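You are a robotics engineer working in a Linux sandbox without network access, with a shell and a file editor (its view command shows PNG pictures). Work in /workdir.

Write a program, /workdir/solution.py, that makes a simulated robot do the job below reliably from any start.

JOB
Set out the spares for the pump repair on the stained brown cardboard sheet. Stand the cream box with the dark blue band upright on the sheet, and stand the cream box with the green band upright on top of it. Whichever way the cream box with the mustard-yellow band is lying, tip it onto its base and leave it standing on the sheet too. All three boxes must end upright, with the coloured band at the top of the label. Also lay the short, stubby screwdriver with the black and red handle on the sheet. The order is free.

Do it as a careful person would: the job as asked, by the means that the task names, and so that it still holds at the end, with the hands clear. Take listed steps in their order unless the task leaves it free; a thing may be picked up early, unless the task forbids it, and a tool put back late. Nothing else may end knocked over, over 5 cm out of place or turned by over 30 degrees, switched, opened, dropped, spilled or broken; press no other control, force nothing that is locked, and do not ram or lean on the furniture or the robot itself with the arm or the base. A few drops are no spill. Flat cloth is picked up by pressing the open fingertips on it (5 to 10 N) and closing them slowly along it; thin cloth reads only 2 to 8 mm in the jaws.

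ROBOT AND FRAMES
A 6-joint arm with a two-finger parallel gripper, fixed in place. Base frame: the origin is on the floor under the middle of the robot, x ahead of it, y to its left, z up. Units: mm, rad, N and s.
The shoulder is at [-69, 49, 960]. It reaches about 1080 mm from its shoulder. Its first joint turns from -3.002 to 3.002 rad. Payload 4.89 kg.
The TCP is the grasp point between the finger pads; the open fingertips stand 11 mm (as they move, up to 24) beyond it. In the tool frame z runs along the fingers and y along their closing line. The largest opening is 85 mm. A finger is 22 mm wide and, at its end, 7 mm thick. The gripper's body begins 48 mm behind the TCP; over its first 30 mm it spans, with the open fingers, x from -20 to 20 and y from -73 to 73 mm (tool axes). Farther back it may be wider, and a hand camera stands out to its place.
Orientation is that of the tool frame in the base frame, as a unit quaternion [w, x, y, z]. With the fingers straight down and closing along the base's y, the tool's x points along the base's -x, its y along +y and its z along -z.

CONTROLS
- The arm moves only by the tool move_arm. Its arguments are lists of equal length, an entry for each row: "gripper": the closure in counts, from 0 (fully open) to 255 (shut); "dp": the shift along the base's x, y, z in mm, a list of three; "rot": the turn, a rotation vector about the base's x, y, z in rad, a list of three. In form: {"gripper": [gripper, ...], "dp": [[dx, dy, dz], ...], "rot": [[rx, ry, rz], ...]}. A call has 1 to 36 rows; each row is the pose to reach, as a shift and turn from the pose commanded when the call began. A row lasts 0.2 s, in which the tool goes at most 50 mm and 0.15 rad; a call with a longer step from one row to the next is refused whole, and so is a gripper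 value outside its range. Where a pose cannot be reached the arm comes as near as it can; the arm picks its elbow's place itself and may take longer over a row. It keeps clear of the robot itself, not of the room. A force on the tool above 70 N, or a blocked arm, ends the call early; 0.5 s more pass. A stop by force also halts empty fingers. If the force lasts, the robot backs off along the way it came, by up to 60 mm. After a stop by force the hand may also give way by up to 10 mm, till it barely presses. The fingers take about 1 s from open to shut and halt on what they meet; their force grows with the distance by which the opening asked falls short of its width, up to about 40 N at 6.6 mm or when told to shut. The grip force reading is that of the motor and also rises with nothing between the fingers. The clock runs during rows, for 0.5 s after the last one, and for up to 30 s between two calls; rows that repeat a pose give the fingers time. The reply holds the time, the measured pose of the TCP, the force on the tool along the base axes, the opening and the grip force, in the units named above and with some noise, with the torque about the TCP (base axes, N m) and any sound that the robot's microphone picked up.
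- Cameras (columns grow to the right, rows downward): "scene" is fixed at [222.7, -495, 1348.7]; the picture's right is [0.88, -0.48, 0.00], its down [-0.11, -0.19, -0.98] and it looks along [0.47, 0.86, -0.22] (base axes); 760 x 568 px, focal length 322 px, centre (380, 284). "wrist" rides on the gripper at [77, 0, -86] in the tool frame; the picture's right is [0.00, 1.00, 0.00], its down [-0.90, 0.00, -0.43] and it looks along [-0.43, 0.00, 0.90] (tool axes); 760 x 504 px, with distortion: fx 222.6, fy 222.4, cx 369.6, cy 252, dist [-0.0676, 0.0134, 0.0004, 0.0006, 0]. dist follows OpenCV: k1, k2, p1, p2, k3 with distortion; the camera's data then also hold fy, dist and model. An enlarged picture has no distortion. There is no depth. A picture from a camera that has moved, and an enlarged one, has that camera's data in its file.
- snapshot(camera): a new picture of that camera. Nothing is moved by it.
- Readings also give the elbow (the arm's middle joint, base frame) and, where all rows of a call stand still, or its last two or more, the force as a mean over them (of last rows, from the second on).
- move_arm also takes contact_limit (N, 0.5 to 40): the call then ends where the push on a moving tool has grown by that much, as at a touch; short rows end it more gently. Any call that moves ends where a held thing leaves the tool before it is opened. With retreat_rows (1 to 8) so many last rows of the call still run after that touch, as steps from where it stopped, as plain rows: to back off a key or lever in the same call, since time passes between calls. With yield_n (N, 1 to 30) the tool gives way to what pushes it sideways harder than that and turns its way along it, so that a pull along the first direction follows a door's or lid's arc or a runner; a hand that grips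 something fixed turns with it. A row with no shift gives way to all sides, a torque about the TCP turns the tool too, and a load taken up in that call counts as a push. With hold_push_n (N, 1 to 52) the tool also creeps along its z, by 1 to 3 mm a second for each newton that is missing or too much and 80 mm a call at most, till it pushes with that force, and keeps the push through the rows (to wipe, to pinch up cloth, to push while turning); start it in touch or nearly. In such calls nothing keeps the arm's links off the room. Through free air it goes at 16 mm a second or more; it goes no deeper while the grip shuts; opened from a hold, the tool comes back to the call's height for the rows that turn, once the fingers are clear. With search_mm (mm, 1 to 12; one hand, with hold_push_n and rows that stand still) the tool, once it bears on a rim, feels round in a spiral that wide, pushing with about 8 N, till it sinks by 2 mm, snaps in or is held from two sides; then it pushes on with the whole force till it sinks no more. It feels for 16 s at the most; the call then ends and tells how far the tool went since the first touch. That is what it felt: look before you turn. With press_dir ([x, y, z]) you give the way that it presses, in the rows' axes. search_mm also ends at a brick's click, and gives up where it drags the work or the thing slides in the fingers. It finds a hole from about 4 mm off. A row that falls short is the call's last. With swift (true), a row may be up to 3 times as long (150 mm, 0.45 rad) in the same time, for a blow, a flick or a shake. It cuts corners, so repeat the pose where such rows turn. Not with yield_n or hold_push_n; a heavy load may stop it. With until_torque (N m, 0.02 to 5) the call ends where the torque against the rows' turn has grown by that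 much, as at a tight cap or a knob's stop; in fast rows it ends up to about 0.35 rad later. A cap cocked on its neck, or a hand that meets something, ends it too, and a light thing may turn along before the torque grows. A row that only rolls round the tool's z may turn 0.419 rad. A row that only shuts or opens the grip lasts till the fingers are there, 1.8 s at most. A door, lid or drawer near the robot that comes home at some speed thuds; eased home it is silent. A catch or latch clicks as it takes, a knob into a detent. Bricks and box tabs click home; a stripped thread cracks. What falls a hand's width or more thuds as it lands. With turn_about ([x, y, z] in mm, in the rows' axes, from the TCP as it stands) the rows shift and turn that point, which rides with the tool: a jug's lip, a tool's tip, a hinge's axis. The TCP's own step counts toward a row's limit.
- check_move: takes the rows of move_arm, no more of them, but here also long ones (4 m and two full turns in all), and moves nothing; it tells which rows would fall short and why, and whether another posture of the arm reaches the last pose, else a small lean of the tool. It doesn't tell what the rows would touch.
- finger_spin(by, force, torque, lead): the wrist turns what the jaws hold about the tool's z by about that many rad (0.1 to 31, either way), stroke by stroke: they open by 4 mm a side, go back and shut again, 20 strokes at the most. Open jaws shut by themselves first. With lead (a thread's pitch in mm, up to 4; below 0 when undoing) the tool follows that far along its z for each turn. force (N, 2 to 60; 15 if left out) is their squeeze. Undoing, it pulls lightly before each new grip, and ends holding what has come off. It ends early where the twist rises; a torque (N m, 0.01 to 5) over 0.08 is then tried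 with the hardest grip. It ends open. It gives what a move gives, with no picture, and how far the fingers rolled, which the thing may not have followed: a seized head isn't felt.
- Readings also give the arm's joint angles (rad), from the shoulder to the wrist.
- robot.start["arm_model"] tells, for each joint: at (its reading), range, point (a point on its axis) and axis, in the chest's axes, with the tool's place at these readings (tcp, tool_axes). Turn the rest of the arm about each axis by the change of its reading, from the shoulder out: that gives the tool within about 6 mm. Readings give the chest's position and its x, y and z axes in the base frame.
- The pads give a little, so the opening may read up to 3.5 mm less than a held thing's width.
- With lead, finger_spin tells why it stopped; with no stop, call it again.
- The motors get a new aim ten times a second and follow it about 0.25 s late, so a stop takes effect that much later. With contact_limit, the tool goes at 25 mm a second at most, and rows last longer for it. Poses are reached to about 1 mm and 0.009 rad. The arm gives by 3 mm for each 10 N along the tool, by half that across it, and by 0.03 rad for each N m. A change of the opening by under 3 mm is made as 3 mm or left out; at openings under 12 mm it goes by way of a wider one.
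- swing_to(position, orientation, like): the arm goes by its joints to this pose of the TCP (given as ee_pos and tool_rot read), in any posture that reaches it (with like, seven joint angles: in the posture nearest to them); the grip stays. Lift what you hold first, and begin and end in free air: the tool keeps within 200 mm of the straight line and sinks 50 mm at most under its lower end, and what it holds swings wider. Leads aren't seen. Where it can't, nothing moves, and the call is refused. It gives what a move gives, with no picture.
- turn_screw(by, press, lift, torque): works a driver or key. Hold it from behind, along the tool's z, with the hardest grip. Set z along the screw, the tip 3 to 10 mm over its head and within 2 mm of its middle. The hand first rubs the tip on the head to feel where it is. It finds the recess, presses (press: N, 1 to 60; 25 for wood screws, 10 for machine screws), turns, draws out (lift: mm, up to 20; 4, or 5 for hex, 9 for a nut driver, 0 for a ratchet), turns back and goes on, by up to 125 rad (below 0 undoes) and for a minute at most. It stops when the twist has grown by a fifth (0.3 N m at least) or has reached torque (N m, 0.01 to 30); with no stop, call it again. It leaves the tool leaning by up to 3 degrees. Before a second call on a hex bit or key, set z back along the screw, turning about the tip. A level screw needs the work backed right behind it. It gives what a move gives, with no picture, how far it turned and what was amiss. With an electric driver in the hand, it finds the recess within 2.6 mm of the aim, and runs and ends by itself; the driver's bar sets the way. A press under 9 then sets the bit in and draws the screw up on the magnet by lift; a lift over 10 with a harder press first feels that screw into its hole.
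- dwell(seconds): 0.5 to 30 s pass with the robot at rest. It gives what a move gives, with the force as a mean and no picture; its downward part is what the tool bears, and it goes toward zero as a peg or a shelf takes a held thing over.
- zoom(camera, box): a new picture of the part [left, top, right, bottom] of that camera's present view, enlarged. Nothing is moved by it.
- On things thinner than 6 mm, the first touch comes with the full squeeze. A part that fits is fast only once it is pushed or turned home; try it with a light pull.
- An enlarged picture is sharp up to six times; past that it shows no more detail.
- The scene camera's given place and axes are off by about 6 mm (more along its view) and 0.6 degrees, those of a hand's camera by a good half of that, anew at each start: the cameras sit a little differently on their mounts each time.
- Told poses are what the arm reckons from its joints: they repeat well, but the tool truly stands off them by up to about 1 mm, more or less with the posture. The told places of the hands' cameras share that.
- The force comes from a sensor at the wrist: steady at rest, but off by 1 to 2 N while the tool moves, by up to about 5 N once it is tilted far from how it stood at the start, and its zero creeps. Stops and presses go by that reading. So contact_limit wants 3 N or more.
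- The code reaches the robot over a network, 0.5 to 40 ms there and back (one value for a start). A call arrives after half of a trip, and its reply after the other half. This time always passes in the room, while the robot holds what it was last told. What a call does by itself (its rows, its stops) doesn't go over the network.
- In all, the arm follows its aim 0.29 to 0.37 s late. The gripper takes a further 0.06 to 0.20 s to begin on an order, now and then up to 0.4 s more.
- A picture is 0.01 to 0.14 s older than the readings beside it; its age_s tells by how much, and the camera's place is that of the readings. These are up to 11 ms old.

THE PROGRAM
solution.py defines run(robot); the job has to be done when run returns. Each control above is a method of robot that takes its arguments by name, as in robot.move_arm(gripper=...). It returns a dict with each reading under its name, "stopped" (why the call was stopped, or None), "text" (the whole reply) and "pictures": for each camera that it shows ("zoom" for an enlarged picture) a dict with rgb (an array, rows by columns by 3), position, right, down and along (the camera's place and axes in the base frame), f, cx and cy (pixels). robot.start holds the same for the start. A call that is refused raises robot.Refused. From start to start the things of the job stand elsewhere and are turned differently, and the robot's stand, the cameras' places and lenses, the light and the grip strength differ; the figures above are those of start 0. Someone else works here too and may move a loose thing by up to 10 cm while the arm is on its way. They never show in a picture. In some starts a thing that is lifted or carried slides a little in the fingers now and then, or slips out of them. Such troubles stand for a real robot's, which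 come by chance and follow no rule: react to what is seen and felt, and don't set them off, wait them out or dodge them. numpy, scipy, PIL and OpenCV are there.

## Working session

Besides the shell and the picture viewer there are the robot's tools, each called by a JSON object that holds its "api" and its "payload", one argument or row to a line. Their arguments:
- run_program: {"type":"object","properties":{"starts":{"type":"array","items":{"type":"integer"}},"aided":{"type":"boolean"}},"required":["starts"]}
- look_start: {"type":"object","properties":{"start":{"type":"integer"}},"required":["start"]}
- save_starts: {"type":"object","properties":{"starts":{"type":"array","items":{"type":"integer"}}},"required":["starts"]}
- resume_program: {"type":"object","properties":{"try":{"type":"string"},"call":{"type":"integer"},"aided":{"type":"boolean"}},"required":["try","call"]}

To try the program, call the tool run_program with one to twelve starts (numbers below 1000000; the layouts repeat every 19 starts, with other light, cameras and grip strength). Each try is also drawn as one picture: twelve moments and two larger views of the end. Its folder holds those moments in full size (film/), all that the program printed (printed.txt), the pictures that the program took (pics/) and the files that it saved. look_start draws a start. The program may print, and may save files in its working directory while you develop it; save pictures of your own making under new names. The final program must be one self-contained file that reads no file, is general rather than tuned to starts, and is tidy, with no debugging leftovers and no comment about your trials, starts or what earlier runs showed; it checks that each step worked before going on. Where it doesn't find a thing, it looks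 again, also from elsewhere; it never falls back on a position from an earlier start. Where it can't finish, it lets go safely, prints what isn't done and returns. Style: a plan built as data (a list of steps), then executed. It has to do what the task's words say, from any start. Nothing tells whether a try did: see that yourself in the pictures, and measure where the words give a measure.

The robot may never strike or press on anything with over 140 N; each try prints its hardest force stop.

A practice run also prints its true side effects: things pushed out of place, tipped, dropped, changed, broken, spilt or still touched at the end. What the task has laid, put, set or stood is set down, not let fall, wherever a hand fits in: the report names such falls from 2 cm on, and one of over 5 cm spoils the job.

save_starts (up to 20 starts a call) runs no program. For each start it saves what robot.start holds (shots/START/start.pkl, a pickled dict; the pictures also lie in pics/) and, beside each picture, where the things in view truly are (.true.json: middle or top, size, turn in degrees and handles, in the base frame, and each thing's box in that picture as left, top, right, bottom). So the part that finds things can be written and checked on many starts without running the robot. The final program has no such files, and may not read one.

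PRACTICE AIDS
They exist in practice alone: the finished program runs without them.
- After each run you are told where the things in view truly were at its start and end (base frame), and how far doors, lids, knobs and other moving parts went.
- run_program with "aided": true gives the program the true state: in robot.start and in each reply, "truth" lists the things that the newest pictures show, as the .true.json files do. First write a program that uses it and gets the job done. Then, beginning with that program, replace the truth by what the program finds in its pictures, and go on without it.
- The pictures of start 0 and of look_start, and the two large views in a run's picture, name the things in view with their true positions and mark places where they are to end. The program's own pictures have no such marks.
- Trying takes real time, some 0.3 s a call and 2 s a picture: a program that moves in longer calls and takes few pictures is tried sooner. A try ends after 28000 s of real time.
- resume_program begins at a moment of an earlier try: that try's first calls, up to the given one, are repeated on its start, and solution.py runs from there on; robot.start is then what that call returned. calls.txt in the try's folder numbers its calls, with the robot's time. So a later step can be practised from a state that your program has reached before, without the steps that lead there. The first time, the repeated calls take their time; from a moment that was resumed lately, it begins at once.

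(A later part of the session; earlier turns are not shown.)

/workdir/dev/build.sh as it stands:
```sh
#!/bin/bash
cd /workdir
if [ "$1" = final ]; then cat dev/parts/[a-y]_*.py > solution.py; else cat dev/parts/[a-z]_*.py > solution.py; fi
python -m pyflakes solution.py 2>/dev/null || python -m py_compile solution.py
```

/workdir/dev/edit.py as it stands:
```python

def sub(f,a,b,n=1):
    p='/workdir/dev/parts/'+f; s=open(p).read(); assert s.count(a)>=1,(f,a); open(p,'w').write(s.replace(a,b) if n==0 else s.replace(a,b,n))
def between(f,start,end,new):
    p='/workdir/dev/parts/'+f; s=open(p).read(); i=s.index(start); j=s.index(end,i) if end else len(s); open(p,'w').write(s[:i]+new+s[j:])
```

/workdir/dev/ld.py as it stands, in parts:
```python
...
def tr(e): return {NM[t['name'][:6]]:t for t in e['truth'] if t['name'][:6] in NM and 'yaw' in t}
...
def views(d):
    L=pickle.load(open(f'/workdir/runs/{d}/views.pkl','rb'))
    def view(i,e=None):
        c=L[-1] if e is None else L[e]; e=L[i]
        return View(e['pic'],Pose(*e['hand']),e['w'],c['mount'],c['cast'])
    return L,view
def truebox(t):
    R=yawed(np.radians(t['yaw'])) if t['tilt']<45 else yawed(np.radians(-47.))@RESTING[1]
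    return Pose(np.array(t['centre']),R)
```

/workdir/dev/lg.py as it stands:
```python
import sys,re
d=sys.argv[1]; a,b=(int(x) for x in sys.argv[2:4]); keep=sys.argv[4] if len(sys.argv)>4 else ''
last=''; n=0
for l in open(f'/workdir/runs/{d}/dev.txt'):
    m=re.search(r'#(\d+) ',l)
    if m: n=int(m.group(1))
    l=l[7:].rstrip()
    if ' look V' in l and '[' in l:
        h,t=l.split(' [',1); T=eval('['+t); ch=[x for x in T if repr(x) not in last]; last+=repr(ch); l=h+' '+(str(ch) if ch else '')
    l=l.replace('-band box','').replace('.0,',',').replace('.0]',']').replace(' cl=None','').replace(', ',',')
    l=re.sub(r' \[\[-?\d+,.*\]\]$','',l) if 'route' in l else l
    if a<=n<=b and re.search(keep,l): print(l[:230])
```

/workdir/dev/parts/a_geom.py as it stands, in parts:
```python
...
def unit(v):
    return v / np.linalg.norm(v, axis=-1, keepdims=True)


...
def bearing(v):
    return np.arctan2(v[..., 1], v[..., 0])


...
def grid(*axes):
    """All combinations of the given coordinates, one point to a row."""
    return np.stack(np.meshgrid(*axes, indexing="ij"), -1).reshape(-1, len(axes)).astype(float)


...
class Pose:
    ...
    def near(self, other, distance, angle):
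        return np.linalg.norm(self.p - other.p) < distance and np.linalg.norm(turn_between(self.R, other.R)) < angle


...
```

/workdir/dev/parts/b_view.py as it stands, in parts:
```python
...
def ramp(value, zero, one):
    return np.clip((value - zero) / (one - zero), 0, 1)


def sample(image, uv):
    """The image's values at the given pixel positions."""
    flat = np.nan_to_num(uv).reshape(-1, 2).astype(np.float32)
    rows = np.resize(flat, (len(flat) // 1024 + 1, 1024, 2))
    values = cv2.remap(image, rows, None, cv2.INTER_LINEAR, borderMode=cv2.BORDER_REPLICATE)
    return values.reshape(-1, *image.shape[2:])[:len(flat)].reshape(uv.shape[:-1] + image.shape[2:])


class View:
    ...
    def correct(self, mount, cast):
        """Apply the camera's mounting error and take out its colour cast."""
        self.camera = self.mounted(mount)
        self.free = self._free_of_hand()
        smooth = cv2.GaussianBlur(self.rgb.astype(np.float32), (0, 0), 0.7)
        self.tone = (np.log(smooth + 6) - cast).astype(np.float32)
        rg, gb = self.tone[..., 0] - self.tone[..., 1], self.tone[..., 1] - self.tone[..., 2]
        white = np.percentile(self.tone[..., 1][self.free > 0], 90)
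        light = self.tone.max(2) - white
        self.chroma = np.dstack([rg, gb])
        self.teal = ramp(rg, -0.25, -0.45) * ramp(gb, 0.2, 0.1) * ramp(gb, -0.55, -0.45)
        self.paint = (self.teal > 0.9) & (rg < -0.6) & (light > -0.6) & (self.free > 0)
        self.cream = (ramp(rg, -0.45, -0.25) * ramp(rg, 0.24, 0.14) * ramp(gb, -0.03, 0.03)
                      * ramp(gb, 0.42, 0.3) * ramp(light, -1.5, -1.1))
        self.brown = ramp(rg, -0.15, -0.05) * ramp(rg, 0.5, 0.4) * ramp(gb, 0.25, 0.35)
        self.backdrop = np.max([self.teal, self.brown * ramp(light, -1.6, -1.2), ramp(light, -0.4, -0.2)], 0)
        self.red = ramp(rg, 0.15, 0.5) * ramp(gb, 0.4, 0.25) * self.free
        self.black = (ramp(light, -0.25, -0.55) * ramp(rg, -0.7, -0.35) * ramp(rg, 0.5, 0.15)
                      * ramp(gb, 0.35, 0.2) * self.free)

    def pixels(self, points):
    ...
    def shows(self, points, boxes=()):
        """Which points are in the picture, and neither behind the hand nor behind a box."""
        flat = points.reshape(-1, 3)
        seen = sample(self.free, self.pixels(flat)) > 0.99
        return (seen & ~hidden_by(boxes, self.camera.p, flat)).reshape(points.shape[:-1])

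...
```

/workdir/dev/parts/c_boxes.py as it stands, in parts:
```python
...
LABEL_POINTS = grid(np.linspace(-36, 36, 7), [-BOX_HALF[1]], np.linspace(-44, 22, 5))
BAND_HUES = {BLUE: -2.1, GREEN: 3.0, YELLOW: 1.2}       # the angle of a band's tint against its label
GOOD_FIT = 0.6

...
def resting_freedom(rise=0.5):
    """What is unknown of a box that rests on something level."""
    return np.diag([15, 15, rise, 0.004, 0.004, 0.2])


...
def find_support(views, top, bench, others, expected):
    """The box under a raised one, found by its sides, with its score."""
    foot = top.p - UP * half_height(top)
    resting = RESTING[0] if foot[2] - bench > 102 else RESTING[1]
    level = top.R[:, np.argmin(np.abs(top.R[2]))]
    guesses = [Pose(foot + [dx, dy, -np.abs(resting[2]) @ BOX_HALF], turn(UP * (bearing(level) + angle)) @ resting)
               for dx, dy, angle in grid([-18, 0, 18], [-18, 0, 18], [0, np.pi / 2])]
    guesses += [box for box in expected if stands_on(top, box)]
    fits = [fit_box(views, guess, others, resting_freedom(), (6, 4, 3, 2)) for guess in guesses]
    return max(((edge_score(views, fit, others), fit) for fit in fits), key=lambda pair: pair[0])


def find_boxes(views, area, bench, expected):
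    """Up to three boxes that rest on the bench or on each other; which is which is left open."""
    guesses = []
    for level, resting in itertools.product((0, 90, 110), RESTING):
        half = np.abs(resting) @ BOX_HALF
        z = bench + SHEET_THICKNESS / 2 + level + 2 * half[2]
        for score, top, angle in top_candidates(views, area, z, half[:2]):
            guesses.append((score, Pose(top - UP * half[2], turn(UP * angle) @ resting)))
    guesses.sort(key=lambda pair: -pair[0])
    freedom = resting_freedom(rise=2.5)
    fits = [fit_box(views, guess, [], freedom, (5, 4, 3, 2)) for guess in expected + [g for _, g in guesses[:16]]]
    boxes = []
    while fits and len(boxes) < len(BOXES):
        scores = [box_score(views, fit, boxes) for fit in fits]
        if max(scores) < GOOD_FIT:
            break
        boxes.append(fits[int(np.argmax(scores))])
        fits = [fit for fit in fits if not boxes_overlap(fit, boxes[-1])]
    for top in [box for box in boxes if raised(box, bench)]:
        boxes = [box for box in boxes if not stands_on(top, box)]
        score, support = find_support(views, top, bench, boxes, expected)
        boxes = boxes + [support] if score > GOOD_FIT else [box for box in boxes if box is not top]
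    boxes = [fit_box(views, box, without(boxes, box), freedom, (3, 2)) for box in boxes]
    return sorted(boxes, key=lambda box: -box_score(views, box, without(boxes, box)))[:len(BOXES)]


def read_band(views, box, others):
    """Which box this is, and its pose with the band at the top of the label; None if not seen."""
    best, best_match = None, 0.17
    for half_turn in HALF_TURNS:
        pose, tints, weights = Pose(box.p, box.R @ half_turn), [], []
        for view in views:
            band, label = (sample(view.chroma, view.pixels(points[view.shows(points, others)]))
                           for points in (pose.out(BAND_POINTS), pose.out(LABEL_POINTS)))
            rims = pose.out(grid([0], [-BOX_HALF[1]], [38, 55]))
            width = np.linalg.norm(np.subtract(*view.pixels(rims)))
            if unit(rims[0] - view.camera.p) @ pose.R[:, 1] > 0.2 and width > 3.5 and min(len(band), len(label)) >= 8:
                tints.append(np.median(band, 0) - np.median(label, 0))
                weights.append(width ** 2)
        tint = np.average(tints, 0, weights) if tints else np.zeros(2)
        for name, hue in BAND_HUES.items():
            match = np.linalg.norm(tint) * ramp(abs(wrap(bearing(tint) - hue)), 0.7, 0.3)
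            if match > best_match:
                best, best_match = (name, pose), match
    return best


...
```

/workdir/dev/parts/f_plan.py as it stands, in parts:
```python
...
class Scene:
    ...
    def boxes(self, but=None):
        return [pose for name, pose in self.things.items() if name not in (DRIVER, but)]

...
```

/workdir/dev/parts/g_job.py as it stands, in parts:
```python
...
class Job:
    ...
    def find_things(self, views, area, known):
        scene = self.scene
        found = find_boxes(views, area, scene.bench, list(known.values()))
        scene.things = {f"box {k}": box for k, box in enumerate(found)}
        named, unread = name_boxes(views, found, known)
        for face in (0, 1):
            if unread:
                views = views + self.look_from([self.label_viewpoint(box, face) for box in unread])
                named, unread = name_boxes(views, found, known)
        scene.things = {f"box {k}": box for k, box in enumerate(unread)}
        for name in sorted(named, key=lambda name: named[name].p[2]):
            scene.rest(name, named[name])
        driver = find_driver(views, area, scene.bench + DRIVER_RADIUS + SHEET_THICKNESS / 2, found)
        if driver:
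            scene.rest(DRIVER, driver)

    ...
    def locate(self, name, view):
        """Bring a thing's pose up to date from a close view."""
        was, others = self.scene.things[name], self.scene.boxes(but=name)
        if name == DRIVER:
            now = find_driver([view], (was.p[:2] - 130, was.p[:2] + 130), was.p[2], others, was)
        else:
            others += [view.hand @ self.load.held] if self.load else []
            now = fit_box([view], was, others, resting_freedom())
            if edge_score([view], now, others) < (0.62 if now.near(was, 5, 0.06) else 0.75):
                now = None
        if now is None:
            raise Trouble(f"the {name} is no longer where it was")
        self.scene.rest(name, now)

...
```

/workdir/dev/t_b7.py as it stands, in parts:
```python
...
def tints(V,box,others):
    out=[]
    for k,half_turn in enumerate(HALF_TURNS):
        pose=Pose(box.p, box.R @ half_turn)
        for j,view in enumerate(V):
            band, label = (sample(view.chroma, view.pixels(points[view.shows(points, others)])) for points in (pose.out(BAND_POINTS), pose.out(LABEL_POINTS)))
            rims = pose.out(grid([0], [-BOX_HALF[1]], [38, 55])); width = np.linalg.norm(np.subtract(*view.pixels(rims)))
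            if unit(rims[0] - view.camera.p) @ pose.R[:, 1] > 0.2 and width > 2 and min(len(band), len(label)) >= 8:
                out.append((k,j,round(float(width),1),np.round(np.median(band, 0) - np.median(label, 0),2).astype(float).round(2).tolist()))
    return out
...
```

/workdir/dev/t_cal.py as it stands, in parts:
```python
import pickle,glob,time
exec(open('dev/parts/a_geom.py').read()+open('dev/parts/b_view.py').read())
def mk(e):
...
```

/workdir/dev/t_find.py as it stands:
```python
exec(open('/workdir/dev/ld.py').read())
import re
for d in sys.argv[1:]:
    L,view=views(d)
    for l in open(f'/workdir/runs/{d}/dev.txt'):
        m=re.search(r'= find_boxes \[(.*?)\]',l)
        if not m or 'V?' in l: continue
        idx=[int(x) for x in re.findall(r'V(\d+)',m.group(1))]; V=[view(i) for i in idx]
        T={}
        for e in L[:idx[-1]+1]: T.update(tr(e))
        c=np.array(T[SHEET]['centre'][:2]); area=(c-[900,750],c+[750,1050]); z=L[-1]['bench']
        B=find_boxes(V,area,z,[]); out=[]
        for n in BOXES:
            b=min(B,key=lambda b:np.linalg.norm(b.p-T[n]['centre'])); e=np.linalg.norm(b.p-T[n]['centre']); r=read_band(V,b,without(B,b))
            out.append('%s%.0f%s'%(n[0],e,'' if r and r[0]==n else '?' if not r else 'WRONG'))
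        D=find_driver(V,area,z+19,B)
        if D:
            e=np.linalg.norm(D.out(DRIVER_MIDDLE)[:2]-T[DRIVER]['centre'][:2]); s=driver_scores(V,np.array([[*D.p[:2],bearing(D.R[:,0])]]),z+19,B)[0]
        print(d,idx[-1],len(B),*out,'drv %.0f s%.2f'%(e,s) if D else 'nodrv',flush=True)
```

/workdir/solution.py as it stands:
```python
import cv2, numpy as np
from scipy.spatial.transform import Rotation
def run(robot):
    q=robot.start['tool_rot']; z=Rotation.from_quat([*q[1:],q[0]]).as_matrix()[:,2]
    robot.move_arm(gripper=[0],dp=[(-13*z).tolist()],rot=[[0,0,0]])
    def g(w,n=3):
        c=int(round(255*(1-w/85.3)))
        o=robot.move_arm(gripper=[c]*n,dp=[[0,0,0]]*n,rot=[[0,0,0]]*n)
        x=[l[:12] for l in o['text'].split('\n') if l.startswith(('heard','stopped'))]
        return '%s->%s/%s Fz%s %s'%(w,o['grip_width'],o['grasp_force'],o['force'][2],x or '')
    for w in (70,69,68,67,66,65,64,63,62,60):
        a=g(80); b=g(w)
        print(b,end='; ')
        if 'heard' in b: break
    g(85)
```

View /tmp/m.png

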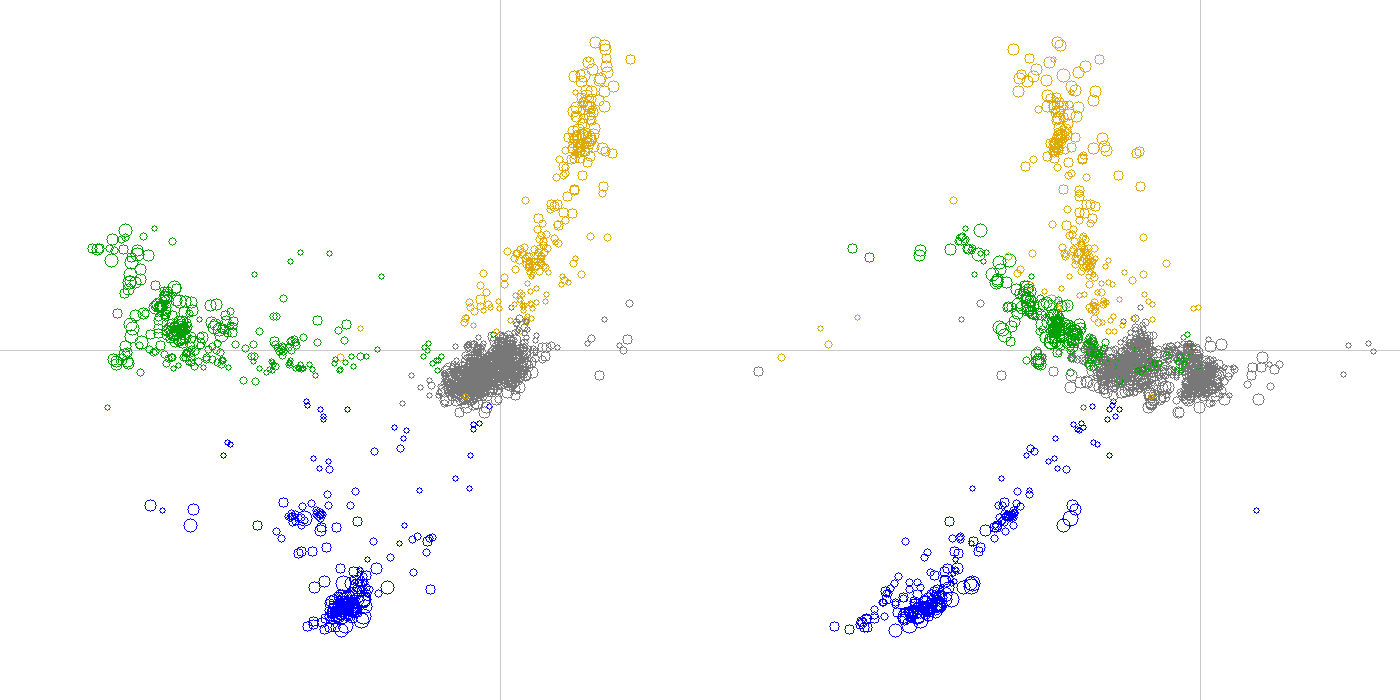

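```bash
cd /workdir; python - <<'E'
exec(open('/workdir/dev/edit.py').read())
sub('c_boxes.py','''BAND_HUES = {BLUE: -2.1, GREEN: 3.0, YELLOW: 1.2}       # the angle of a band's tint against its label''',
'''# The angles, in the plane of log red/green and log green/blue, of a band's tint against its label.
BAND_HUES = {YELLOW: (0.8, 1.8), GREEN: (2.6, 3.3), BLUE: (3.45, 4.55)}''')
between('c_boxes.py','            if unit(rims[0] - view.camera.p) @ pose.R[:, 1] > 0.2','    return best\n','''            facing = unit(rims[0] - view.camera.p) @ pose.R[:, 1]
            if facing > 0.2 and width > 3.5 and min(len(band), len(label)) >= 8:
                tints.append(np.median(band, 0) - np.median(label, 0))
                weights.append((facing * width) ** 2)
        tint = np.average(tints, 0, weights) if tints else np.zeros(2)
        for name, (low, high) in BAND_HUES.items():
            if low < bearing(tint) % (2 * np.pi) < high and np.linalg.norm(tint) > strongest:
                best, strongest = (name, pose), np.linalg.norm(tint)
''')
sub('c_boxes.py','best, best_match = None, 0.17','best, strongest = None, 0.18')
sub('c_boxes.py','''grid([-18, 0, 18], [-18, 0, 18], [0, np.pi / 2])]''','''grid(*[np.arange(-27, 28, 9)] * 2, [0, np.pi / 2])]''')
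sub('c_boxes.py','''resting_freedom(), (6, 4, 3, 2)) for guess''','''resting_freedom(), (4, 3, 2)) for guess''')
sub('g_job.py','''found = find_boxes(views, area, scene.bench, list(known.values()))''','''found = find_boxes(views, area, scene.bench, list({**scene.things, **known, DRIVER: None}.values()))''')
sub('g_job.py','''list({**scene.things, **known, DRIVER: None}.values())''','''[*known.values(), *scene.boxes()]''')
E
time python dev/t_b7.py | grep -v '^   [bgy]'
python - <<'E'
exec(open('/workdir/dev/ld.py').read())
L,view=views('009_start3'); T=tr(L[0]); b=truebox(T[BLUE])
for i in range(5):
    v=view(i); P=b.out(grid([-30,0,30],[-20,0,20],[55])); uv=v.pixels(P)
    print(i,v.shows(P).sum(),sample(v.cream,uv).round(2).tolist(),sample(v.rgb.astype(np.float32),uv)[4],sample(v.chroma,uv)[4],v.camera.p.round())
E
```

```text
009_start3
   support 0.8871104142831743 [-0.10309602  1.15784751 -1.14596538]
   top [(0.28, [8.0, -8.0])]
010_start8
   support 0.6566780323163057 [19.83720123 -8.84526587  0.10005165]
   top []
009_start1
   support 0.8910386658100443 [-0.64010337  0.50832466  1.48204764]
   top [(0.86, [0.0, -4.0]), (0.29, [20.0, -24.0]), (0.26, [36.0, -48.0]), (0.26, [-16.0, 16.0]), (0.24, [52.0, -72.0])]
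010_start5
   support 0.9313879068182325 [1.25841914 0.90149682 0.04149945]
   top [(0.86, [0.0, -4.0]), (0.58, [-12.0, -180.0]), (0.49, [-32.0, -108.0]), (0.4, [8.0, -204.0]), (0.38, [-24.0, -84.0])]
010_start6
   support 0.9184664347695084 [ 0.07082622 -1.89385265 -2.81246385]
   top [(0.85, [0.0, -4.0]), (0.41, [40.0, 224.0]), (0.31, [20.0, 240.0]), (0.27, [-16.0, 16.0]), (0.27, [8.0, -28.0])]
0 9 [0.14000000059604645, 0.15000000596046448, 0.11999999731779099, 0.3499999940395355, 0.5899999737739563, 0.6200000047683716, 0.8399999737739563, 0.7300000190734863, 0.7699999809265137] [254.9043  254.8086  247.43945] [-0.07999153  0.00537826] [ 398.  396. 1294.]
1 9 [1.0, 1.0, 1.0, 1.0, 1.0, 1.0, 1.0, 1.0, 1.0] [237.50781 230.29688 212.02344] [-0.05128326  0.05818221] [ 500.  278. 1294.]
2 9 [1.0, 1.0, 0.8600000143051147, 1.0, 0.9700000286102295, 1.0, 1.0, 1.0, 0.8399999737739563] [255.      254.45508 241.47754] [-0.07868313  0.02791499] [ 532.  263. 1229.]
3 8 [1.0, 1.0, 1.0, 1.0, 1.0, 1.0, 1.0, 1.0, 0.8899999856948853] [232.23438 228.41406 210.96094] [-0.05812936  0.04800123] [ 542.   54. 1119.]
4 9 [0.8700000047683716, 0.6600000262260437, 0.8999999761581421, 1.0, 1.0, 1.0, 1.0, 1.0, 1.0] [213.21875 207.53125 190.63867] [-0.05408171  0.05902404] [ 335.  375. 1103.]
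real	0m8.673s
user	0m8.090s
sys	0m0.291s
```

```bash
cd /workdir; python - <<'E'
exec(open('/workdir/dev/edit.py').read())
between('b_view.py','        self.cream = (','        self.brown =','''        cream = ramp(rg, -0.45, -0.25) * ramp(rg, 0.24, 0.14) * ramp(gb, -0.04, 0.02) * ramp(gb, 0.42, 0.3)
        self.cream = np.maximum(cream * ramp(light, -1.5, -1.1), ramp(smooth.min(2), 230, 245))     # or burnt out
''')
sub('c_boxes.py','if score > GOOD_FIT else [box','if score > SURE_FIT else [box')
sub('c_boxes.py','GOOD_FIT = 0.6','GOOD_FIT, SURE_FIT = 0.6, 0.75')
sub('g_job.py','(0.62 if now.near(was, 5, 0.06) else 0.75)','(GOOD_FIT if now.near(was, 5, 0.06) else SURE_FIT)')
E
time python dev/t_find.py 009_start1 009_start2 009_start3 010_start2 010_start4 010_start5 010_start6 010_start7 010_start8
```

```text
009_start1 4 3 b2 g3 y3? drv 3 s0.67
009_start1 8 3 b2 g2 y2? drv 3 s0.61
009_start1 13 3 b1 g1 y2? drv 5 s0.60
009_start1 18 3 b1 g1 y2? drv 5 s0.60
009_start1 28 3 b3 g4 y3? drv 1 s0.88
009_start1 32 3 b1 g1 y2? drv 1 s0.84
009_start1 36 3 b1 g1 y2? drv 1 s0.81
009_start1 45 3 b2 g1 y1 drv 0 s0.88
009_start1 51 3 b2 g1 y1 drv 0 s0.88
009_start1 59 3 b1 g2 y2 drv 1 s0.87
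009_start1 63 3 b1 g2 y2 drv 2 s0.87
009_start1 72 3 b2 g1 y1 drv 1 s0.88
009_start2 5 3 b2 g2 y2 drv 0 s0.61
009_start2 10 3 b3 g1 y2 drv 1 s0.61
009_start2 16 3 b2 g1 y1 drv 1 s0.62
009_start2 21 3 b3 g1 y2 drv 2 s0.62
009_start2 26 3 b3 g1 y2 drv 1 s0.61
009_start2 31 3 b3 g2 y2 drv 1 s0.62
009_start2 36 3 b3 g1 y2 drv 1 s0.61
009_start2 41 3 b3 g2 y2 drv 1 s0.62
009_start2 46 3 b2 g1 y2 drv 1 s0.62
009_start2 55 3 b2 g2 y2 drv 1 s0.61
009_start2 64 3 b2 g1 y1 drv 1 s0.61
009_start2 73 3 b2 g1 y1 drv 1 s0.62
009_start3 4 3 b1 g0 y1 drv 1 s0.60
009_start3 7 3 b1 g1 y1 drv 1 s0.60
009_start3 16 3 b0 g0 y1 drv 0 s0.85
009_start3 25 3 b2 g1 y1 drv 1 s0.88
009_start3 34 3 b2 g1 y1 drv 1 s0.90
009_start3 43 3 b2 g2 y1 drv 2 s0.84
010_start2 5 3 b2 g1 y2 drv 0 s0.63
010_start2 10 3 b3 g2 y3 drv 1 s0.62
010_start2 19 3 b2 g2 y2 drv 1 s0.83
010_start2 28 3 b2 g2 y2 drv 5 s0.80
010_start2 37 3 b2 g2 y1 drv 44 s0.83
010_start2 43 3 b3 g2 y1 drv 2 s0.90
010_start2 52 3 b2 g1 y1 drv 1 s0.85
010_start4 4 3 b1 g1 y1 drv 4 s0.65
010_start4 13 3 b1 g1 y1 drv 2 s0.88
010_start4 22 3 b1 g1 y1 drv 2 s0.85
010_start4 31 3 b1 g1 y1 drv 3 s0.89
010_start4 40 3 b2 g1 y1? drv 1 s0.86
010_start5 4 3 b1 g1 y2 drv 3 s0.63
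010_start5 12 3 b2 g2 y2 drv 5 s0.61
010_start5 20 3 b1 g1 y2 drv 1 s0.88
010_start5 29 3 b1 g2 y2 drv 1 s0.92
010_start5 38 3 b1 g2 y1 drv 1 s0.96
010_start5 47 3 b1 g0 y1 drv 1 s0.92
010_start6 6 3 b3 g3 y2 drv 2 s0.64
010_start6 9 3 b3 g3 y2 drv 3 s0.71
010_start6 13 3 b3 g3 y2 drv 3 s0.70
010_start6 17 3 b3 g3 y2 drv 1 s0.61
010_start6 26 3 b3 g3 y2? drv 2 s0.86
010_start6 35 3 b4 g3 y1 drv 2 s0.82
010_start6 40 3 b4 g3 y3 drv 2 s0.82
010_start6 45 3 b4 g3 y5? drv 2 s0.82
010_start6 49 3 b4 g3 y5? drv 2 s0.82
010_start6 72 3 b4 g3 y3 drv 2 s0.82
010_start6 78 2 b4 g3 y244WRONG drv 2 s0.81
010_start6 82 3 b2 g3 y2 drv 2 s0.84
010_start6 86 3 b2 g2 y3 drv 1 s0.83
010_start6 97 3 b5 g3 y5 drv 44 s0.78
010_start6 106 3 b4 g2 y2 drv 2 s0.76
010_start6 111 3 b4 g2 y2 drv 2 s0.77
010_start6 120 3 b4 g3 y4 drv 3 s0.76
010_start6 129 1 b138WRONG g178WRONG y5 nodrv
010_start7 4 3 b2 g2 y2 drv 1 s0.70
010_start7 13 3 b1 g1 y2 drv 1 s0.86
010_start7 22 3 b1 g2 y2 drv 1 s0.86
010_start7 32 3 b1 g2 y2 drv 1 s0.86
010_start7 41 3 b2 g1 y2 drv 1 s0.84
010_start8 4 3 b1 g0 y1 drv 4 s0.62
010_start8 12 1 b155WRONG g116WRONG y2 drv 4 s0.64
010_start8 16 3 b5 g4 y2 drv 3 s0.66
010_start8 25 3 b1 g1 y2 drv 2 s0.86
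010_start8 34 3 b1 g1 y2 drv 2 s0.81
010_start8 43 3 b3 g1 y1 drv 3 s0.79
010_start8 53 3 b2 g1 y1 drv 2 s0.70
real	4m43.963s
user	4m50.018s
sys	0m3.360s
```

```bash
cd /workdir; dev/build.sh; wc -l solution.py
```

```text
1519 solution.py
```

{"api": "run_program", "payload": {
  "starts": [6,9,10,13,14,15],
  "aided": true
}}

```text
start 6: the program ran to its end; ended at 293 s after 151 calls; force stops 0; side effects: none; picture: runs/017_start6/film.png
truly, at the start (base frame, mm): gasket set box middle [308.0, 540.0, 925.0], turned -45.0 degrees; oily cardboard sheet middle [575.0, 141.0, 764.0], turned -45.0 degrees; fuel filter box middle [297.0, 552.0, 815.0], turned -45.0 degrees; pump diaphragm box middle [379.0, 469.0, 805.0], turned -47.0 degrees; stubby screwdriver middle [597.0, 490.0, 776.0], turned -111.0 degrees
truly, at the end (base frame, mm): gasket set box middle [546.0, 81.0, 821.0], turned -61.0 degrees; oily cardboard sheet middle [572.0, 140.0, 764.0], turned -46.0 degrees; fuel filter box middle [546.0, 81.0, 931.0], turned -63.0 degrees; pump diaphragm box middle [490.0, 188.0, 820.0], turned 119.0 degrees; stubby screwdriver middle [585.0, 192.0, 782.0], turned 127.0 degrees
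truly, parts that move: oily pump rocker arm turns from 0 (shut) to 13 (open) degrees: -0 at the start, -0 to -0 on the way, -0 at the end; oily pump priming lever turns from 0 (shut) to 16 (open) degrees: -0 at the start, -0 to -0 on the way, -0 at the end
Looking again: the stubby screwdriver is not between the fingers.
All the spares are set out.

start 9: the program ran to its end; ended at 247 s after 123 calls; force stops 0; side effects: none; picture: runs/017_start9/film.png
truly, at the start (base frame, mm): gasket set box middle [344.0, 717.0, 925.0], turned -45.0 degrees; oily cardboard sheet middle [610.0, 318.0, 764.0], turned -45.0 degrees; fuel filter box middle [332.0, 728.0, 815.0], turned -45.0 degrees; pump diaphragm box middle [415.0, 646.0, 805.0], turned -47.0 degrees; stubby screwdriver middle [564.0, 702.0, 776.0], turned 15.0 degrees
truly, at the end (base frame, mm): gasket set box middle [589.0, 251.0, 821.0], turned -60.0 degrees; oily cardboard sheet middle [610.0, 318.0, 764.0], turned -45.0 degrees; fuel filter box middle [589.0, 250.0, 931.0], turned -60.0 degrees; pump diaphragm box middle [519.0, 361.0, 820.0], turned -60.0 degrees
truly, parts that move: oily pump rocker arm turns from 0 (shut) to 13 (open) degrees: -0 at the start, -0 to -0 on the way, -0 at the end; oily pump priming lever turns from 0 (shut) to 16 (open) degrees: -0 at the start, -0 to -0 on the way, -0 at the end
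Looking again: the yellow-band box is not between the fingers.
Looking again: the green-band box is no longer where it was.
All the spares are set out.

start 10: the program ran to its end; ended at 232 s after 113 calls; force stops 0; side effects: none; picture: runs/017_start10/film.png
truly, at the start (base frame, mm): gasket set box middle [414.0, 717.0, 925.0], turned -45.0 degrees; oily cardboard sheet middle [681.0, 318.0, 764.0], turned -45.0 degrees; fuel filter box middle [403.0, 728.0, 815.0], turned -45.0 degrees; pump diaphragm box middle [485.0, 646.0, 805.0], turned -47.0 degrees; stubby screwdriver middle [656.0, 593.0, 776.0], turned -64.0 degrees
truly, at the end (base frame, mm): gasket set box middle [659.0, 250.0, 821.0], turned -60.0 degrees; oily cardboard sheet middle [681.0, 318.0, 764.0], turned -45.0 degrees; fuel filter box middle [660.0, 249.0, 931.0], turned -61.0 degrees; pump diaphragm box middle [589.0, 361.0, 820.0], turned -60.0 degrees
truly, parts that move: oily pump rocker arm turns from 0 (shut) to 13 (open) degrees: -0 at the start, -0 to -0 on the way, -0 at the end
Looking again: the yellow-band box is no longer where it was.
All the spares are set out.

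start 13: the program ran to its end; ended at 264 s after 132 calls; force stops 1, the hardest at 70 N; side effects: none; picture: runs/017_start13/film.png
truly, at the start (base frame, mm): gasket set box middle [344.0, 576.0, 925.0], turned -45.0 degrees; oily cardboard sheet middle [610.0, 176.0, 764.0], turned -45.0 degrees; fuel filter box middle [332.0, 587.0, 815.0], turned -45.0 degrees; pump diaphragm box middle [415.0, 505.0, 805.0], turned -47.0 degrees; stubby screwdriver middle [663.0, 451.0, 776.0], turned -150.0 degrees
truly, at the end (base frame, mm): gasket set box middle [581.0, 111.0, 821.0], turned -50.0 degrees; oily cardboard sheet middle [610.0, 176.0, 764.0], turned -45.0 degrees; fuel filter box middle [579.0, 112.0, 931.0], turned -51.0 degrees; pump diaphragm box middle [516.0, 235.0, 820.0], turned -50.0 degrees; stubby screwdriver middle [618.0, 223.0, 782.0], turned 118.0 degrees
truly, parts that move: oily pump rocker arm turns from 0 (shut) to 13 (open) degrees: -0 at the start, -0 to -0 on the way, -0 at the end; oily pump priming lever turns from 0 (shut) to 16 (open) degrees: -0 at the start, -0 to -0 on the way, -0 at the end
Looking again: the arm stopped short: stopped in row 4: the held thing left the tool; the commanded pose is now the measured one.
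Looking again: the arm stopped short: stopped in row 4: the force on the tool passed its limit at 70 N (the readings are from after the stop); the commanded pose is now the measured one.
All the spares are set out.

start 14: the program ran to its end; ended at 282 s after 148 calls; force stops 0; side effects: none; picture: runs/017_start14/film.png
truly, at the start (base frame, mm): gasket set box middle [379.0, 540.0, 925.0], turned -45.0 degrees; oily cardboard sheet middle [645.0, 141.0, 764.0], turned -45.0 degrees; fuel filter box middle [367.0, 552.0, 815.0], turned -45.0 degrees; pump diaphragm box middle [450.0, 470.0, 805.0], turned -47.0 degrees; stubby screwdriver middle [631.0, 538.0, 776.0], turned -14.0 degrees
truly, at the end (base frame, mm): gasket set box middle [620.0, 72.0, 821.0], turned -50.0 degrees; oily cardboard sheet middle [646.0, 141.0, 764.0], turned -45.0 degrees; fuel filter box middle [619.0, 72.0, 931.0], turned -52.0 degrees; pump diaphragm box middle [547.0, 184.0, 820.0], turned -61.0 degrees; stubby screwdriver middle [620.0, 247.0, 781.0], turned 120.0 degrees
truly, parts that move: oily pump rocker arm turns from 0 (shut) to 13 (open) degrees: -0 at the start, -0 to -0 on the way, -0 at the end; oily pump priming lever turns from 0 (shut) to 16 (open) degrees: -0 at the start, -0 to -0 on the way, -0 at the end
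Looking again: the stubby screwdriver is not between the fingers.
All the spares are set out.

start 15: the program ran to its end; ended at 261 s after 134 calls; force stops 0; side effects: none; picture: runs/017_start15/film.png
truly, at the start (base frame, mm): gasket set box middle [343.0, 576.0, 925.0], turned -45.0 degrees; oily cardboard sheet middle [610.0, 176.0, 764.0], turned -45.0 degrees; fuel filter box middle [332.0, 587.0, 815.0], turned -45.0 degrees; pump diaphragm box middle [415.0, 505.0, 805.0], turned -47.0 degrees; stubby screwdriver middle [652.0, 501.0, 776.0], turned 122.0 degrees
truly, at the end (base frame, mm): gasket set box middle [591.0, 112.0, 821.0], turned -70.0 degrees; oily cardboard sheet middle [610.0, 176.0, 764.0], turned -45.0 degrees; fuel filter box middle [591.0, 112.0, 931.0], turned -70.0 degrees; pump diaphragm box middle [519.0, 224.0, 820.0], turned -61.0 degrees; stubby screwdriver middle [616.0, 225.0, 782.0], turned 121.0 degrees
truly, parts that move: oily pump rocker arm turns from 0 (shut) to 13 (open) degrees: -0 at the start, -0 to -0 on the way, -0 at the end; oily pump priming lever turns from 0 (shut) to 16 (open) degrees: -0 at the start, -0 to -0 on the way, -0 at the end
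Looking again: the stubby screwdriver is not between the fingers.
Looking again: the arm stopped short: stopped in row 11: the held thing left the tool; the commanded pose is now the measured one.
All the spares are set out.
```

```bash
cd /workdir; python dev/lg.py 017_start13 0 200 | grep -n -B22 -A22 'passed its limit\|force on the tool' | cut -c1-250 | head -120
```

```text
26- = choose_grip [([-0,0,8] x[1,0,0] z[0,0,-1]),([630.1,200,780.1] x[-0.5,0.87,0] z[0,0,1])]
27- = route to ([686,462.1,858.2] x[-0.88,-0.48,0] z[-0,-0,-1]) reach 22 gap 62 height 89..318
28-   #11 t=36.8 rows=13 p=[686.4,462.7,857.4] F=[0.5,-0.8,0.1] w=52.4/0.1 q7=-0.044
29-   #12 look V5 
30- = find_driver ([685.3,461.9,775.1] x[-0.87,-0.5,0] z[0,0,1])
31-   #13 t=38.0 rows=2 p=[685.3,461.6,839.2] F=[0.2,-0.1,0.1] w=52.4/0.0 q7=-0.052
32-   #14 t=41.2 rows=12 cl=5 p=[685.6,461.4,783.6] F=[0,0.1,-0.1] w=52.4/0.1 q7=-0.065
33-   #15 look V6 
34-   #16 t=43.2 rows=3 p=[685.7,461.4,784.2] F=[0.4,-0.6,2.9] w=36.0/23.7 q7=-0.065
35-   #17 t=44.7 rows=4 p=[685.4,461.9,821] F=[0.6,-0.4,-0.7] w=36.0/24.2 q7=-0.063
36-> set_down [cardboard sheet,([1670,1300,16.5] x[-0.5,0.87,0] z[0,0,1])]
37-> carry [cardboard sheet,([1670,1300,16.5] x[-0.5,0.87,0] z[0,0,1])]
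38-   #18 look V7 [('stubby',[663,451,814],-152,0)]
39- = route to ([630.1,200,826.2] x[-0.5,0.87,0] z[-0,0,-1]) reach 129 gap 139 height 38..42
40-   #19 t=48.5 rows=11 p=[656.1,327.1,827.4] F=[-0.2,-0.1,-0.3] w=36.0/23.4 q7=0.586
41-   #20 look V8 [('stubby',[632,336,820],161,0)]
42- = track_sheet ([-1.2,8.5,0] x[1,-0.02,0] z[0,0,1])
43- = route to ([630.1,200,826.2] x[-0.5,0.87,0] z[-0,0,-1]) reach 129 gap 158 height 38..39
44-   #21 t=52.2 rows=10 p=[629.9,200,825.6] F=[0.1,-0.2,-0.3] w=36.0/23.6 q7=1.157
45-   #22 look V9 [('stubby',[618,223,818],118,1)]
46- = track_sheet ([-3.2,12.3,0] x[1,-0.02,0] z[0,0,1])
47-   #23 t=53.2 rows=1 p=[629.8,200.2,820.1] F=[-0.3,-0.4,-0.7] w=36.0/23.2 q7=1.166
48:   #24 t=56.4 rows=15 cl=4 p=[630,200,789.6] F=[0.4,-0.7,1] w=36.0/23.4 q7=1.166 ['stopped in row 13: the force on the tool changed by as much as was ask']
49-   #25 look V10 [('stubby',[619,223,782],118,1)]
50-> let_go []
51-   #26 t=58.2 rows=3 p=[630,200,789.6] F=[0.5,-0.2,0.4] w=53.6/0.0 q7=1.166
52-   #27 t=60.1 rows=6 p=[629.7,200.1,864.4] F=[0.3,-0.6,-0.2] w=53.6/0.1 q7=1.166
53-> survey []
54- = route to ([590.3,122.9,1096.4] x[-0.69,-0.66,-0.31] z[0.22,0.21,-0.95]) reach 21 gap 50 height 81..312
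55-   #28 t=65.5 rows=20 p=[590.9,122.7,1096.6] F=[0.6,-1,-0.3] w=85.2/0.0 q7=-0.871
56-   #29 look V11 [('stubby',[618,223,782],118,1)]
57- = route to ([527.1,293.7,1160.2] x[-0.84,-0.53,-0.15] z[0.13,0.08,-0.99]) reach 20 gap 291 height 320..385
58-   #30 t=68.4 rows=8 p=[526.9,293.3,1160.5] F=[0.7,-1.2,0.1] w=85.2/0.1 q7=-0.262
59-   #31 look V12 
60- = route to ([352.4,432.3,1090.2] x[-0.89,0.03,-0.45] z[0.45,-0.02,-0.89]) reach 13 gap 105 height 318..385
61-   #32 t=71.7 rows=10 p=[351.9,432.9,1090] F=[0.7,-1.4,-0.7] w=85.2/0.1 q7=0.878
62-   #33 look V13 
63- = find_boxes [V11,V12,V13] [([415,504,803],0.97),([344,574,923],0.97),([333,585,813],0.74)]
64- = name_boxes [{yellow: ([414.9,503.5,803.4] x[-0,0,-1] z[0.68,-0.73,-0]),blue: ([343.8,573.8,923.2] x[0.71,-0.71,-0] z[-0,-0,1]),green: ([333,584.9,813.5] x[0.7,-0.71,-0] z[-0,-0,1])},[]]
65- = find_driver ([630.5,198.9,777.6] x[-0.5,0.87,0] z[0,0,1])
66- = track_sheet ([-0,0.1,0] x[1,-0,0] z[0,0,1])
67-> advance [blue,cardboard sheet]
68-> take [blue,[<220 poses>,<arr>]]
69- = choose_grip [([-0,0,35] x[-1,0,-0] z[0,0,-1]),([580.1,110,818.6] x[0.64,-0.77,0] z[0,0,1])]
70- = route to ([343.8,573.8,1033.6] x[-0.71,0.71,0] z[0,0,-1]) reach 21 gap 45 height 264..318
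--
72-   #35 look V14 
73- = locate blue [-0.8,1,-0.1] -0.004 score 0.97
74-   #36 t=80.2 rows=2 p=[343.2,575,1014.1] F=[-0.1,0.1,0.3] w=85.2/0.1 q7=1.688
75-   #37 t=83.3 rows=12 cl=5 p=[343.2,574.7,958.4] F=[0.4,-0.2,0.5] w=85.2/0.2 q7=1.696
76-   #38 look V15 
77-   #39 t=85.2 rows=3 p=[342.8,574.8,958.5] F=[-0.1,-0.1,0.5] w=69.1/7.2 q7=1.698
78-   #40 t=86.7 rows=4 p=[342.9,574.5,996.4] F=[0,-0.5,-0.4] w=69.1/7.4 q7=1.698
79-> set_down [cardboard sheet,([1620,1210,55] x[0.64,-0.77,0] z[0,0,1])]
80-> carry [cardboard sheet,([1620,1210,55] x[0.64,-0.77,0] z[0,0,1])]
81-   #41 look V16 [('gasket',[343,575,963],-45,0)]
82- = held [0.1,-0.7,37.9] was [-0,-0,35] turned [-0.001,0,-0.002] score 0.96 box at [342.4,574,958.5]
83- = route to ([580.7,110.4,894.5] x[-0.64,0.77,-0] z[-0,-0,-1]) reach 49 gap 35 height 38..148
84-   #42 t=93.2 rows=21 p=[497.3,207.9,895.5] F=[-0.5,0.2,-0.5] w=69.1/7.2 q7=0.97
85-   #43 look V17 [('gasket',[498,208,862],-46,0)]
86- = held [-0.3,-0.9,38.5] was [0.1,-0.7,37.9] turned [-0.001,0.002,-0.001] score 0.95 box at [496.8,207.1,857]
87- = track_sheet ([0.1,2.3,0] x[1,0,0] z[0,0,1])
88- = route to ([580.6,110.9,895.1] x[-0.64,0.77,-0] z[-0,-0,-1]) reach 58 gap 39 height 38..38
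89-   #44 t=97.0 rows=8 p=[581.3,111.3,894.6] F=[0.5,0.1,-0.4] w=68.8/6.8 q7=0.827
90-   #45 look V18 [('gasket',[582,112,858],-50,0)]
91- = held [-0.3,-1.1,41.6] was [-0.3,-0.9,38.5] turned [-0,0.001,0] score 0.99 box at [580.6,110.3,853]
92- = track_sheet ([0.2,1.9,0] x[1,0,0] z[0,0,1])
93-   #46 t=98.0 rows=1 p=[581.2,110.5,892.6] F=[-0.1,-0.2,-0.7] w=68.8/7.2 q7=0.834
94:   #47 t=101.3 rows=15 cl=4 p=[580.7,111.1,857.9] F=[0.2,-0.3,-0.3] w=68.8/7.7 q7=0.836 ['stopped in row 14: the force on the tool changed by as much as was ask']
95-   #48 look V19 [('gasket',[581,111,821],-50,1)]
96- = held [-0.1,-1,41.5] was [-0.3,-1.1,41.6] turned [0,-0.013,0] score 0.98 box at [580,110.3,816.4]
97-> let_go []
98-   #49 t=103.1 rows=3 p=[580.7,111,858.3] F=[-0.1,-0.5,0.5] w=85.2/0.0 q7=0.827
99-   #50 t=104.9 rows=5 p=[580.3,110.9,933.3] F=[-0.2,0.2,-0.4] w=85.2/0.0 q7=0.827
100-> survey []
101- = route to ([590.3,122.7,1096.4] x[-0.69,-0.66,-0.31] z[0.22,0.21,-0.95]) reach 21 gap 50 height 159..320
102-   #51 t=110.0 rows=19 p=[590.7,123.1,1096.5] F=[0.6,-0.8,-0.2] w=85.2/0.1 q7=-0.864
103-   #52 look V20 
104- = route to ([527.3,293.4,1160.2] x[-0.84,-0.53,-0.15] z[0.13,0.08,-0.99]) reach 19 gap 210 height 320..385
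105-   #53 t=113.0 rows=8 p=[526.5,293.3,1160.8] F=[0.7,-1.4,-0.6] w=85.2/0.0 q7=-0.26
106-   #54 look V21 
107- = route to ([384.6,418.2,1031.4] x[-0.83,-0.31,-0.45] z[0.42,0.16,-0.89]) reach 13 gap 166 height 259..385
108-   #55 t=116.2 rows=9 p=[385.2,417.9,1031] F=[0.8,-1.4,-0.9] w=85.2/0.1 q7=0.332
109-   #56 look V22 
110- = find_boxes [V20,V21,V22] [([415,503,803],0.97),([580,110,820],0.95),([332,585,813],0.95)]
111- = name_boxes [{yellow: ([415.2,503.3,803.3] x[-0,0,-1] z[0.68,-0.74,-0]),green: ([332.4,585.5,812.8] x[0.71,-0.71,-0] z[-0,-0,1]),blue: ([579.8,110,820.1] x[0.64,-0.77,0] z[-0,0,1])},[]]
112- = find_driver ([630.6,198.8,777.6] x[-0.5,0.87,0] z[0,0,1])
113- = track_sheet ([0,-0.1,0] x[1,0,0] z[0,0,1])
114-> advance [yellow,cardboard sheet]
115-> take [yellow,[<220 poses>,<arr>]]
116- = choose_grip [([-35.9,0,35.9] x[-0.71,0,-0.71] z[0.71,0,-0.71]),([520.1,230,818.6] x[0.64,-0.77,0] z[0,0,1])]
--
146- = choose_grip [([-35.9,0,35.9] x[0.71,0,0.71] z[0.71,0,-0.71]),([520.1,230,818.6] x[0.64,-0.77,0] z[0,0,1])]
147- = route to ([480.3,426.1,892.5] x[0.46,-0.54,-0.71] z[-0.46,0.54,-0.71]) reach 21 gap 45 height 113..319
148-   #72 t=153.1 rows=18 p=[480.9,426.8,893] F=[1.8,-0.9,1] w=84.0/0.0 q7=-2.133
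149-   #73 look V28 
150- = locate yellow [-0.9,1.9,-0.1] -0.012 score 0.99
151-   #74 t=154.3 rows=2 p=[469.4,437.2,877.8] F=[2,-1.6,1.2] w=84.0/0.1 q7=-2.084
152-   #75 t=157.5 rows=12 cl=5 p=[444.9,468.5,839.8] F=[1.5,-1.3,0.7] w=84.0/0.0 q7=-2.002
153-   #76 look V29 
154-   #77 t=159.3 rows=3 p=[445,468.4,840] F=[1.8,-1.5,1.6] w=69.1/6.4 q7=-2.002
155-   #78 t=161.2 rows=3 p=[445,468.4,840] F=[1.7,-1.2,0.6] w=72.8/0.1 q7=-2.002
156-   #79 t=162.9 rows=3 p=[445.3,468.8,840.3] F=[1.3,-2.7,4.1] w=68.8/11.7 q7=-2.002
157-   #80 t=164.5 rows=4 p=[445.2,469,877.3] F=[1.5,-1.1,-0.1] w=68.8/12.0 q7=-2.0
158-> set_down [cardboard sheet,([1560,1330,55] x[0.64,-0.77,0] z[0,0,1])]
159-> carry [cardboard sheet,([1560,1330,55] x[0.64,-0.77,0] z[0,0,1])]
160-   #81 look V30 [('pump d',[423,497,842],-52,90)]
161- = held [0.3,0,54.8] was [0,-0,50.7] turned [0,0.018,-0] score 0.93 box at [420.8,498.9,838.4]
162- = route to ([495.5,259.3,895.9] x[0.46,-0.55,0.69] z[0.45,-0.53,-0.72]) reach 59 gap 20 height 34..50
163-   #82 t=170.2 rows=18 p=[495.4,259.5,896.5] F=[0,-0.6,-0.8] w=68.8/12.0 q7=-1.698
164-   #83 look V31 [('pump d',[517,233,859],-50,1)]
165- = held [1.1,-0.1,55.9] was [0.3,0,54.8] turned [0,0.025,-0.001] score 1.00 box at [520.7,229.1,857]
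166- = track_sheet ([2.6,6.4,0] x[1,-0.01,0] z[0,0,1])
167-   #84 t=171.3 rows=1 p=[495.4,259.2,891.3] F=[-0.4,-0.9,-1.2] w=68.8/12.0 q7=-1.717
168:   #85 t=174.5 rows=15 cl=4 p=[494.9,259.5,859] F=[-0.4,-0.7,-0.9] w=68.5/11.6 q7=-1.712 ['stopped in row 13: the force on the tool changed by as much as was ask']
169-   #86 look V32 [('pump d',[517,233,822],-50,0)]
170- = held [2.8,-0.1,55.6] was [1.1,-0.1,55.9] turned [0,0.027,0] score 1.00 box at [520.8,229.2,820.1]
171-> let_go []
172-   #87 t=176.3 rows=3 p=[495,259.5,859.2] F=[-0.5,-1.3,-0.3] w=85.2/0.0 q7=-1.714
173-   #88 t=178.2 rows=6 p=[462.6,297.9,915] F=[-0.6,-1,-0.4] w=85.2/0.1 q7=-1.578
```

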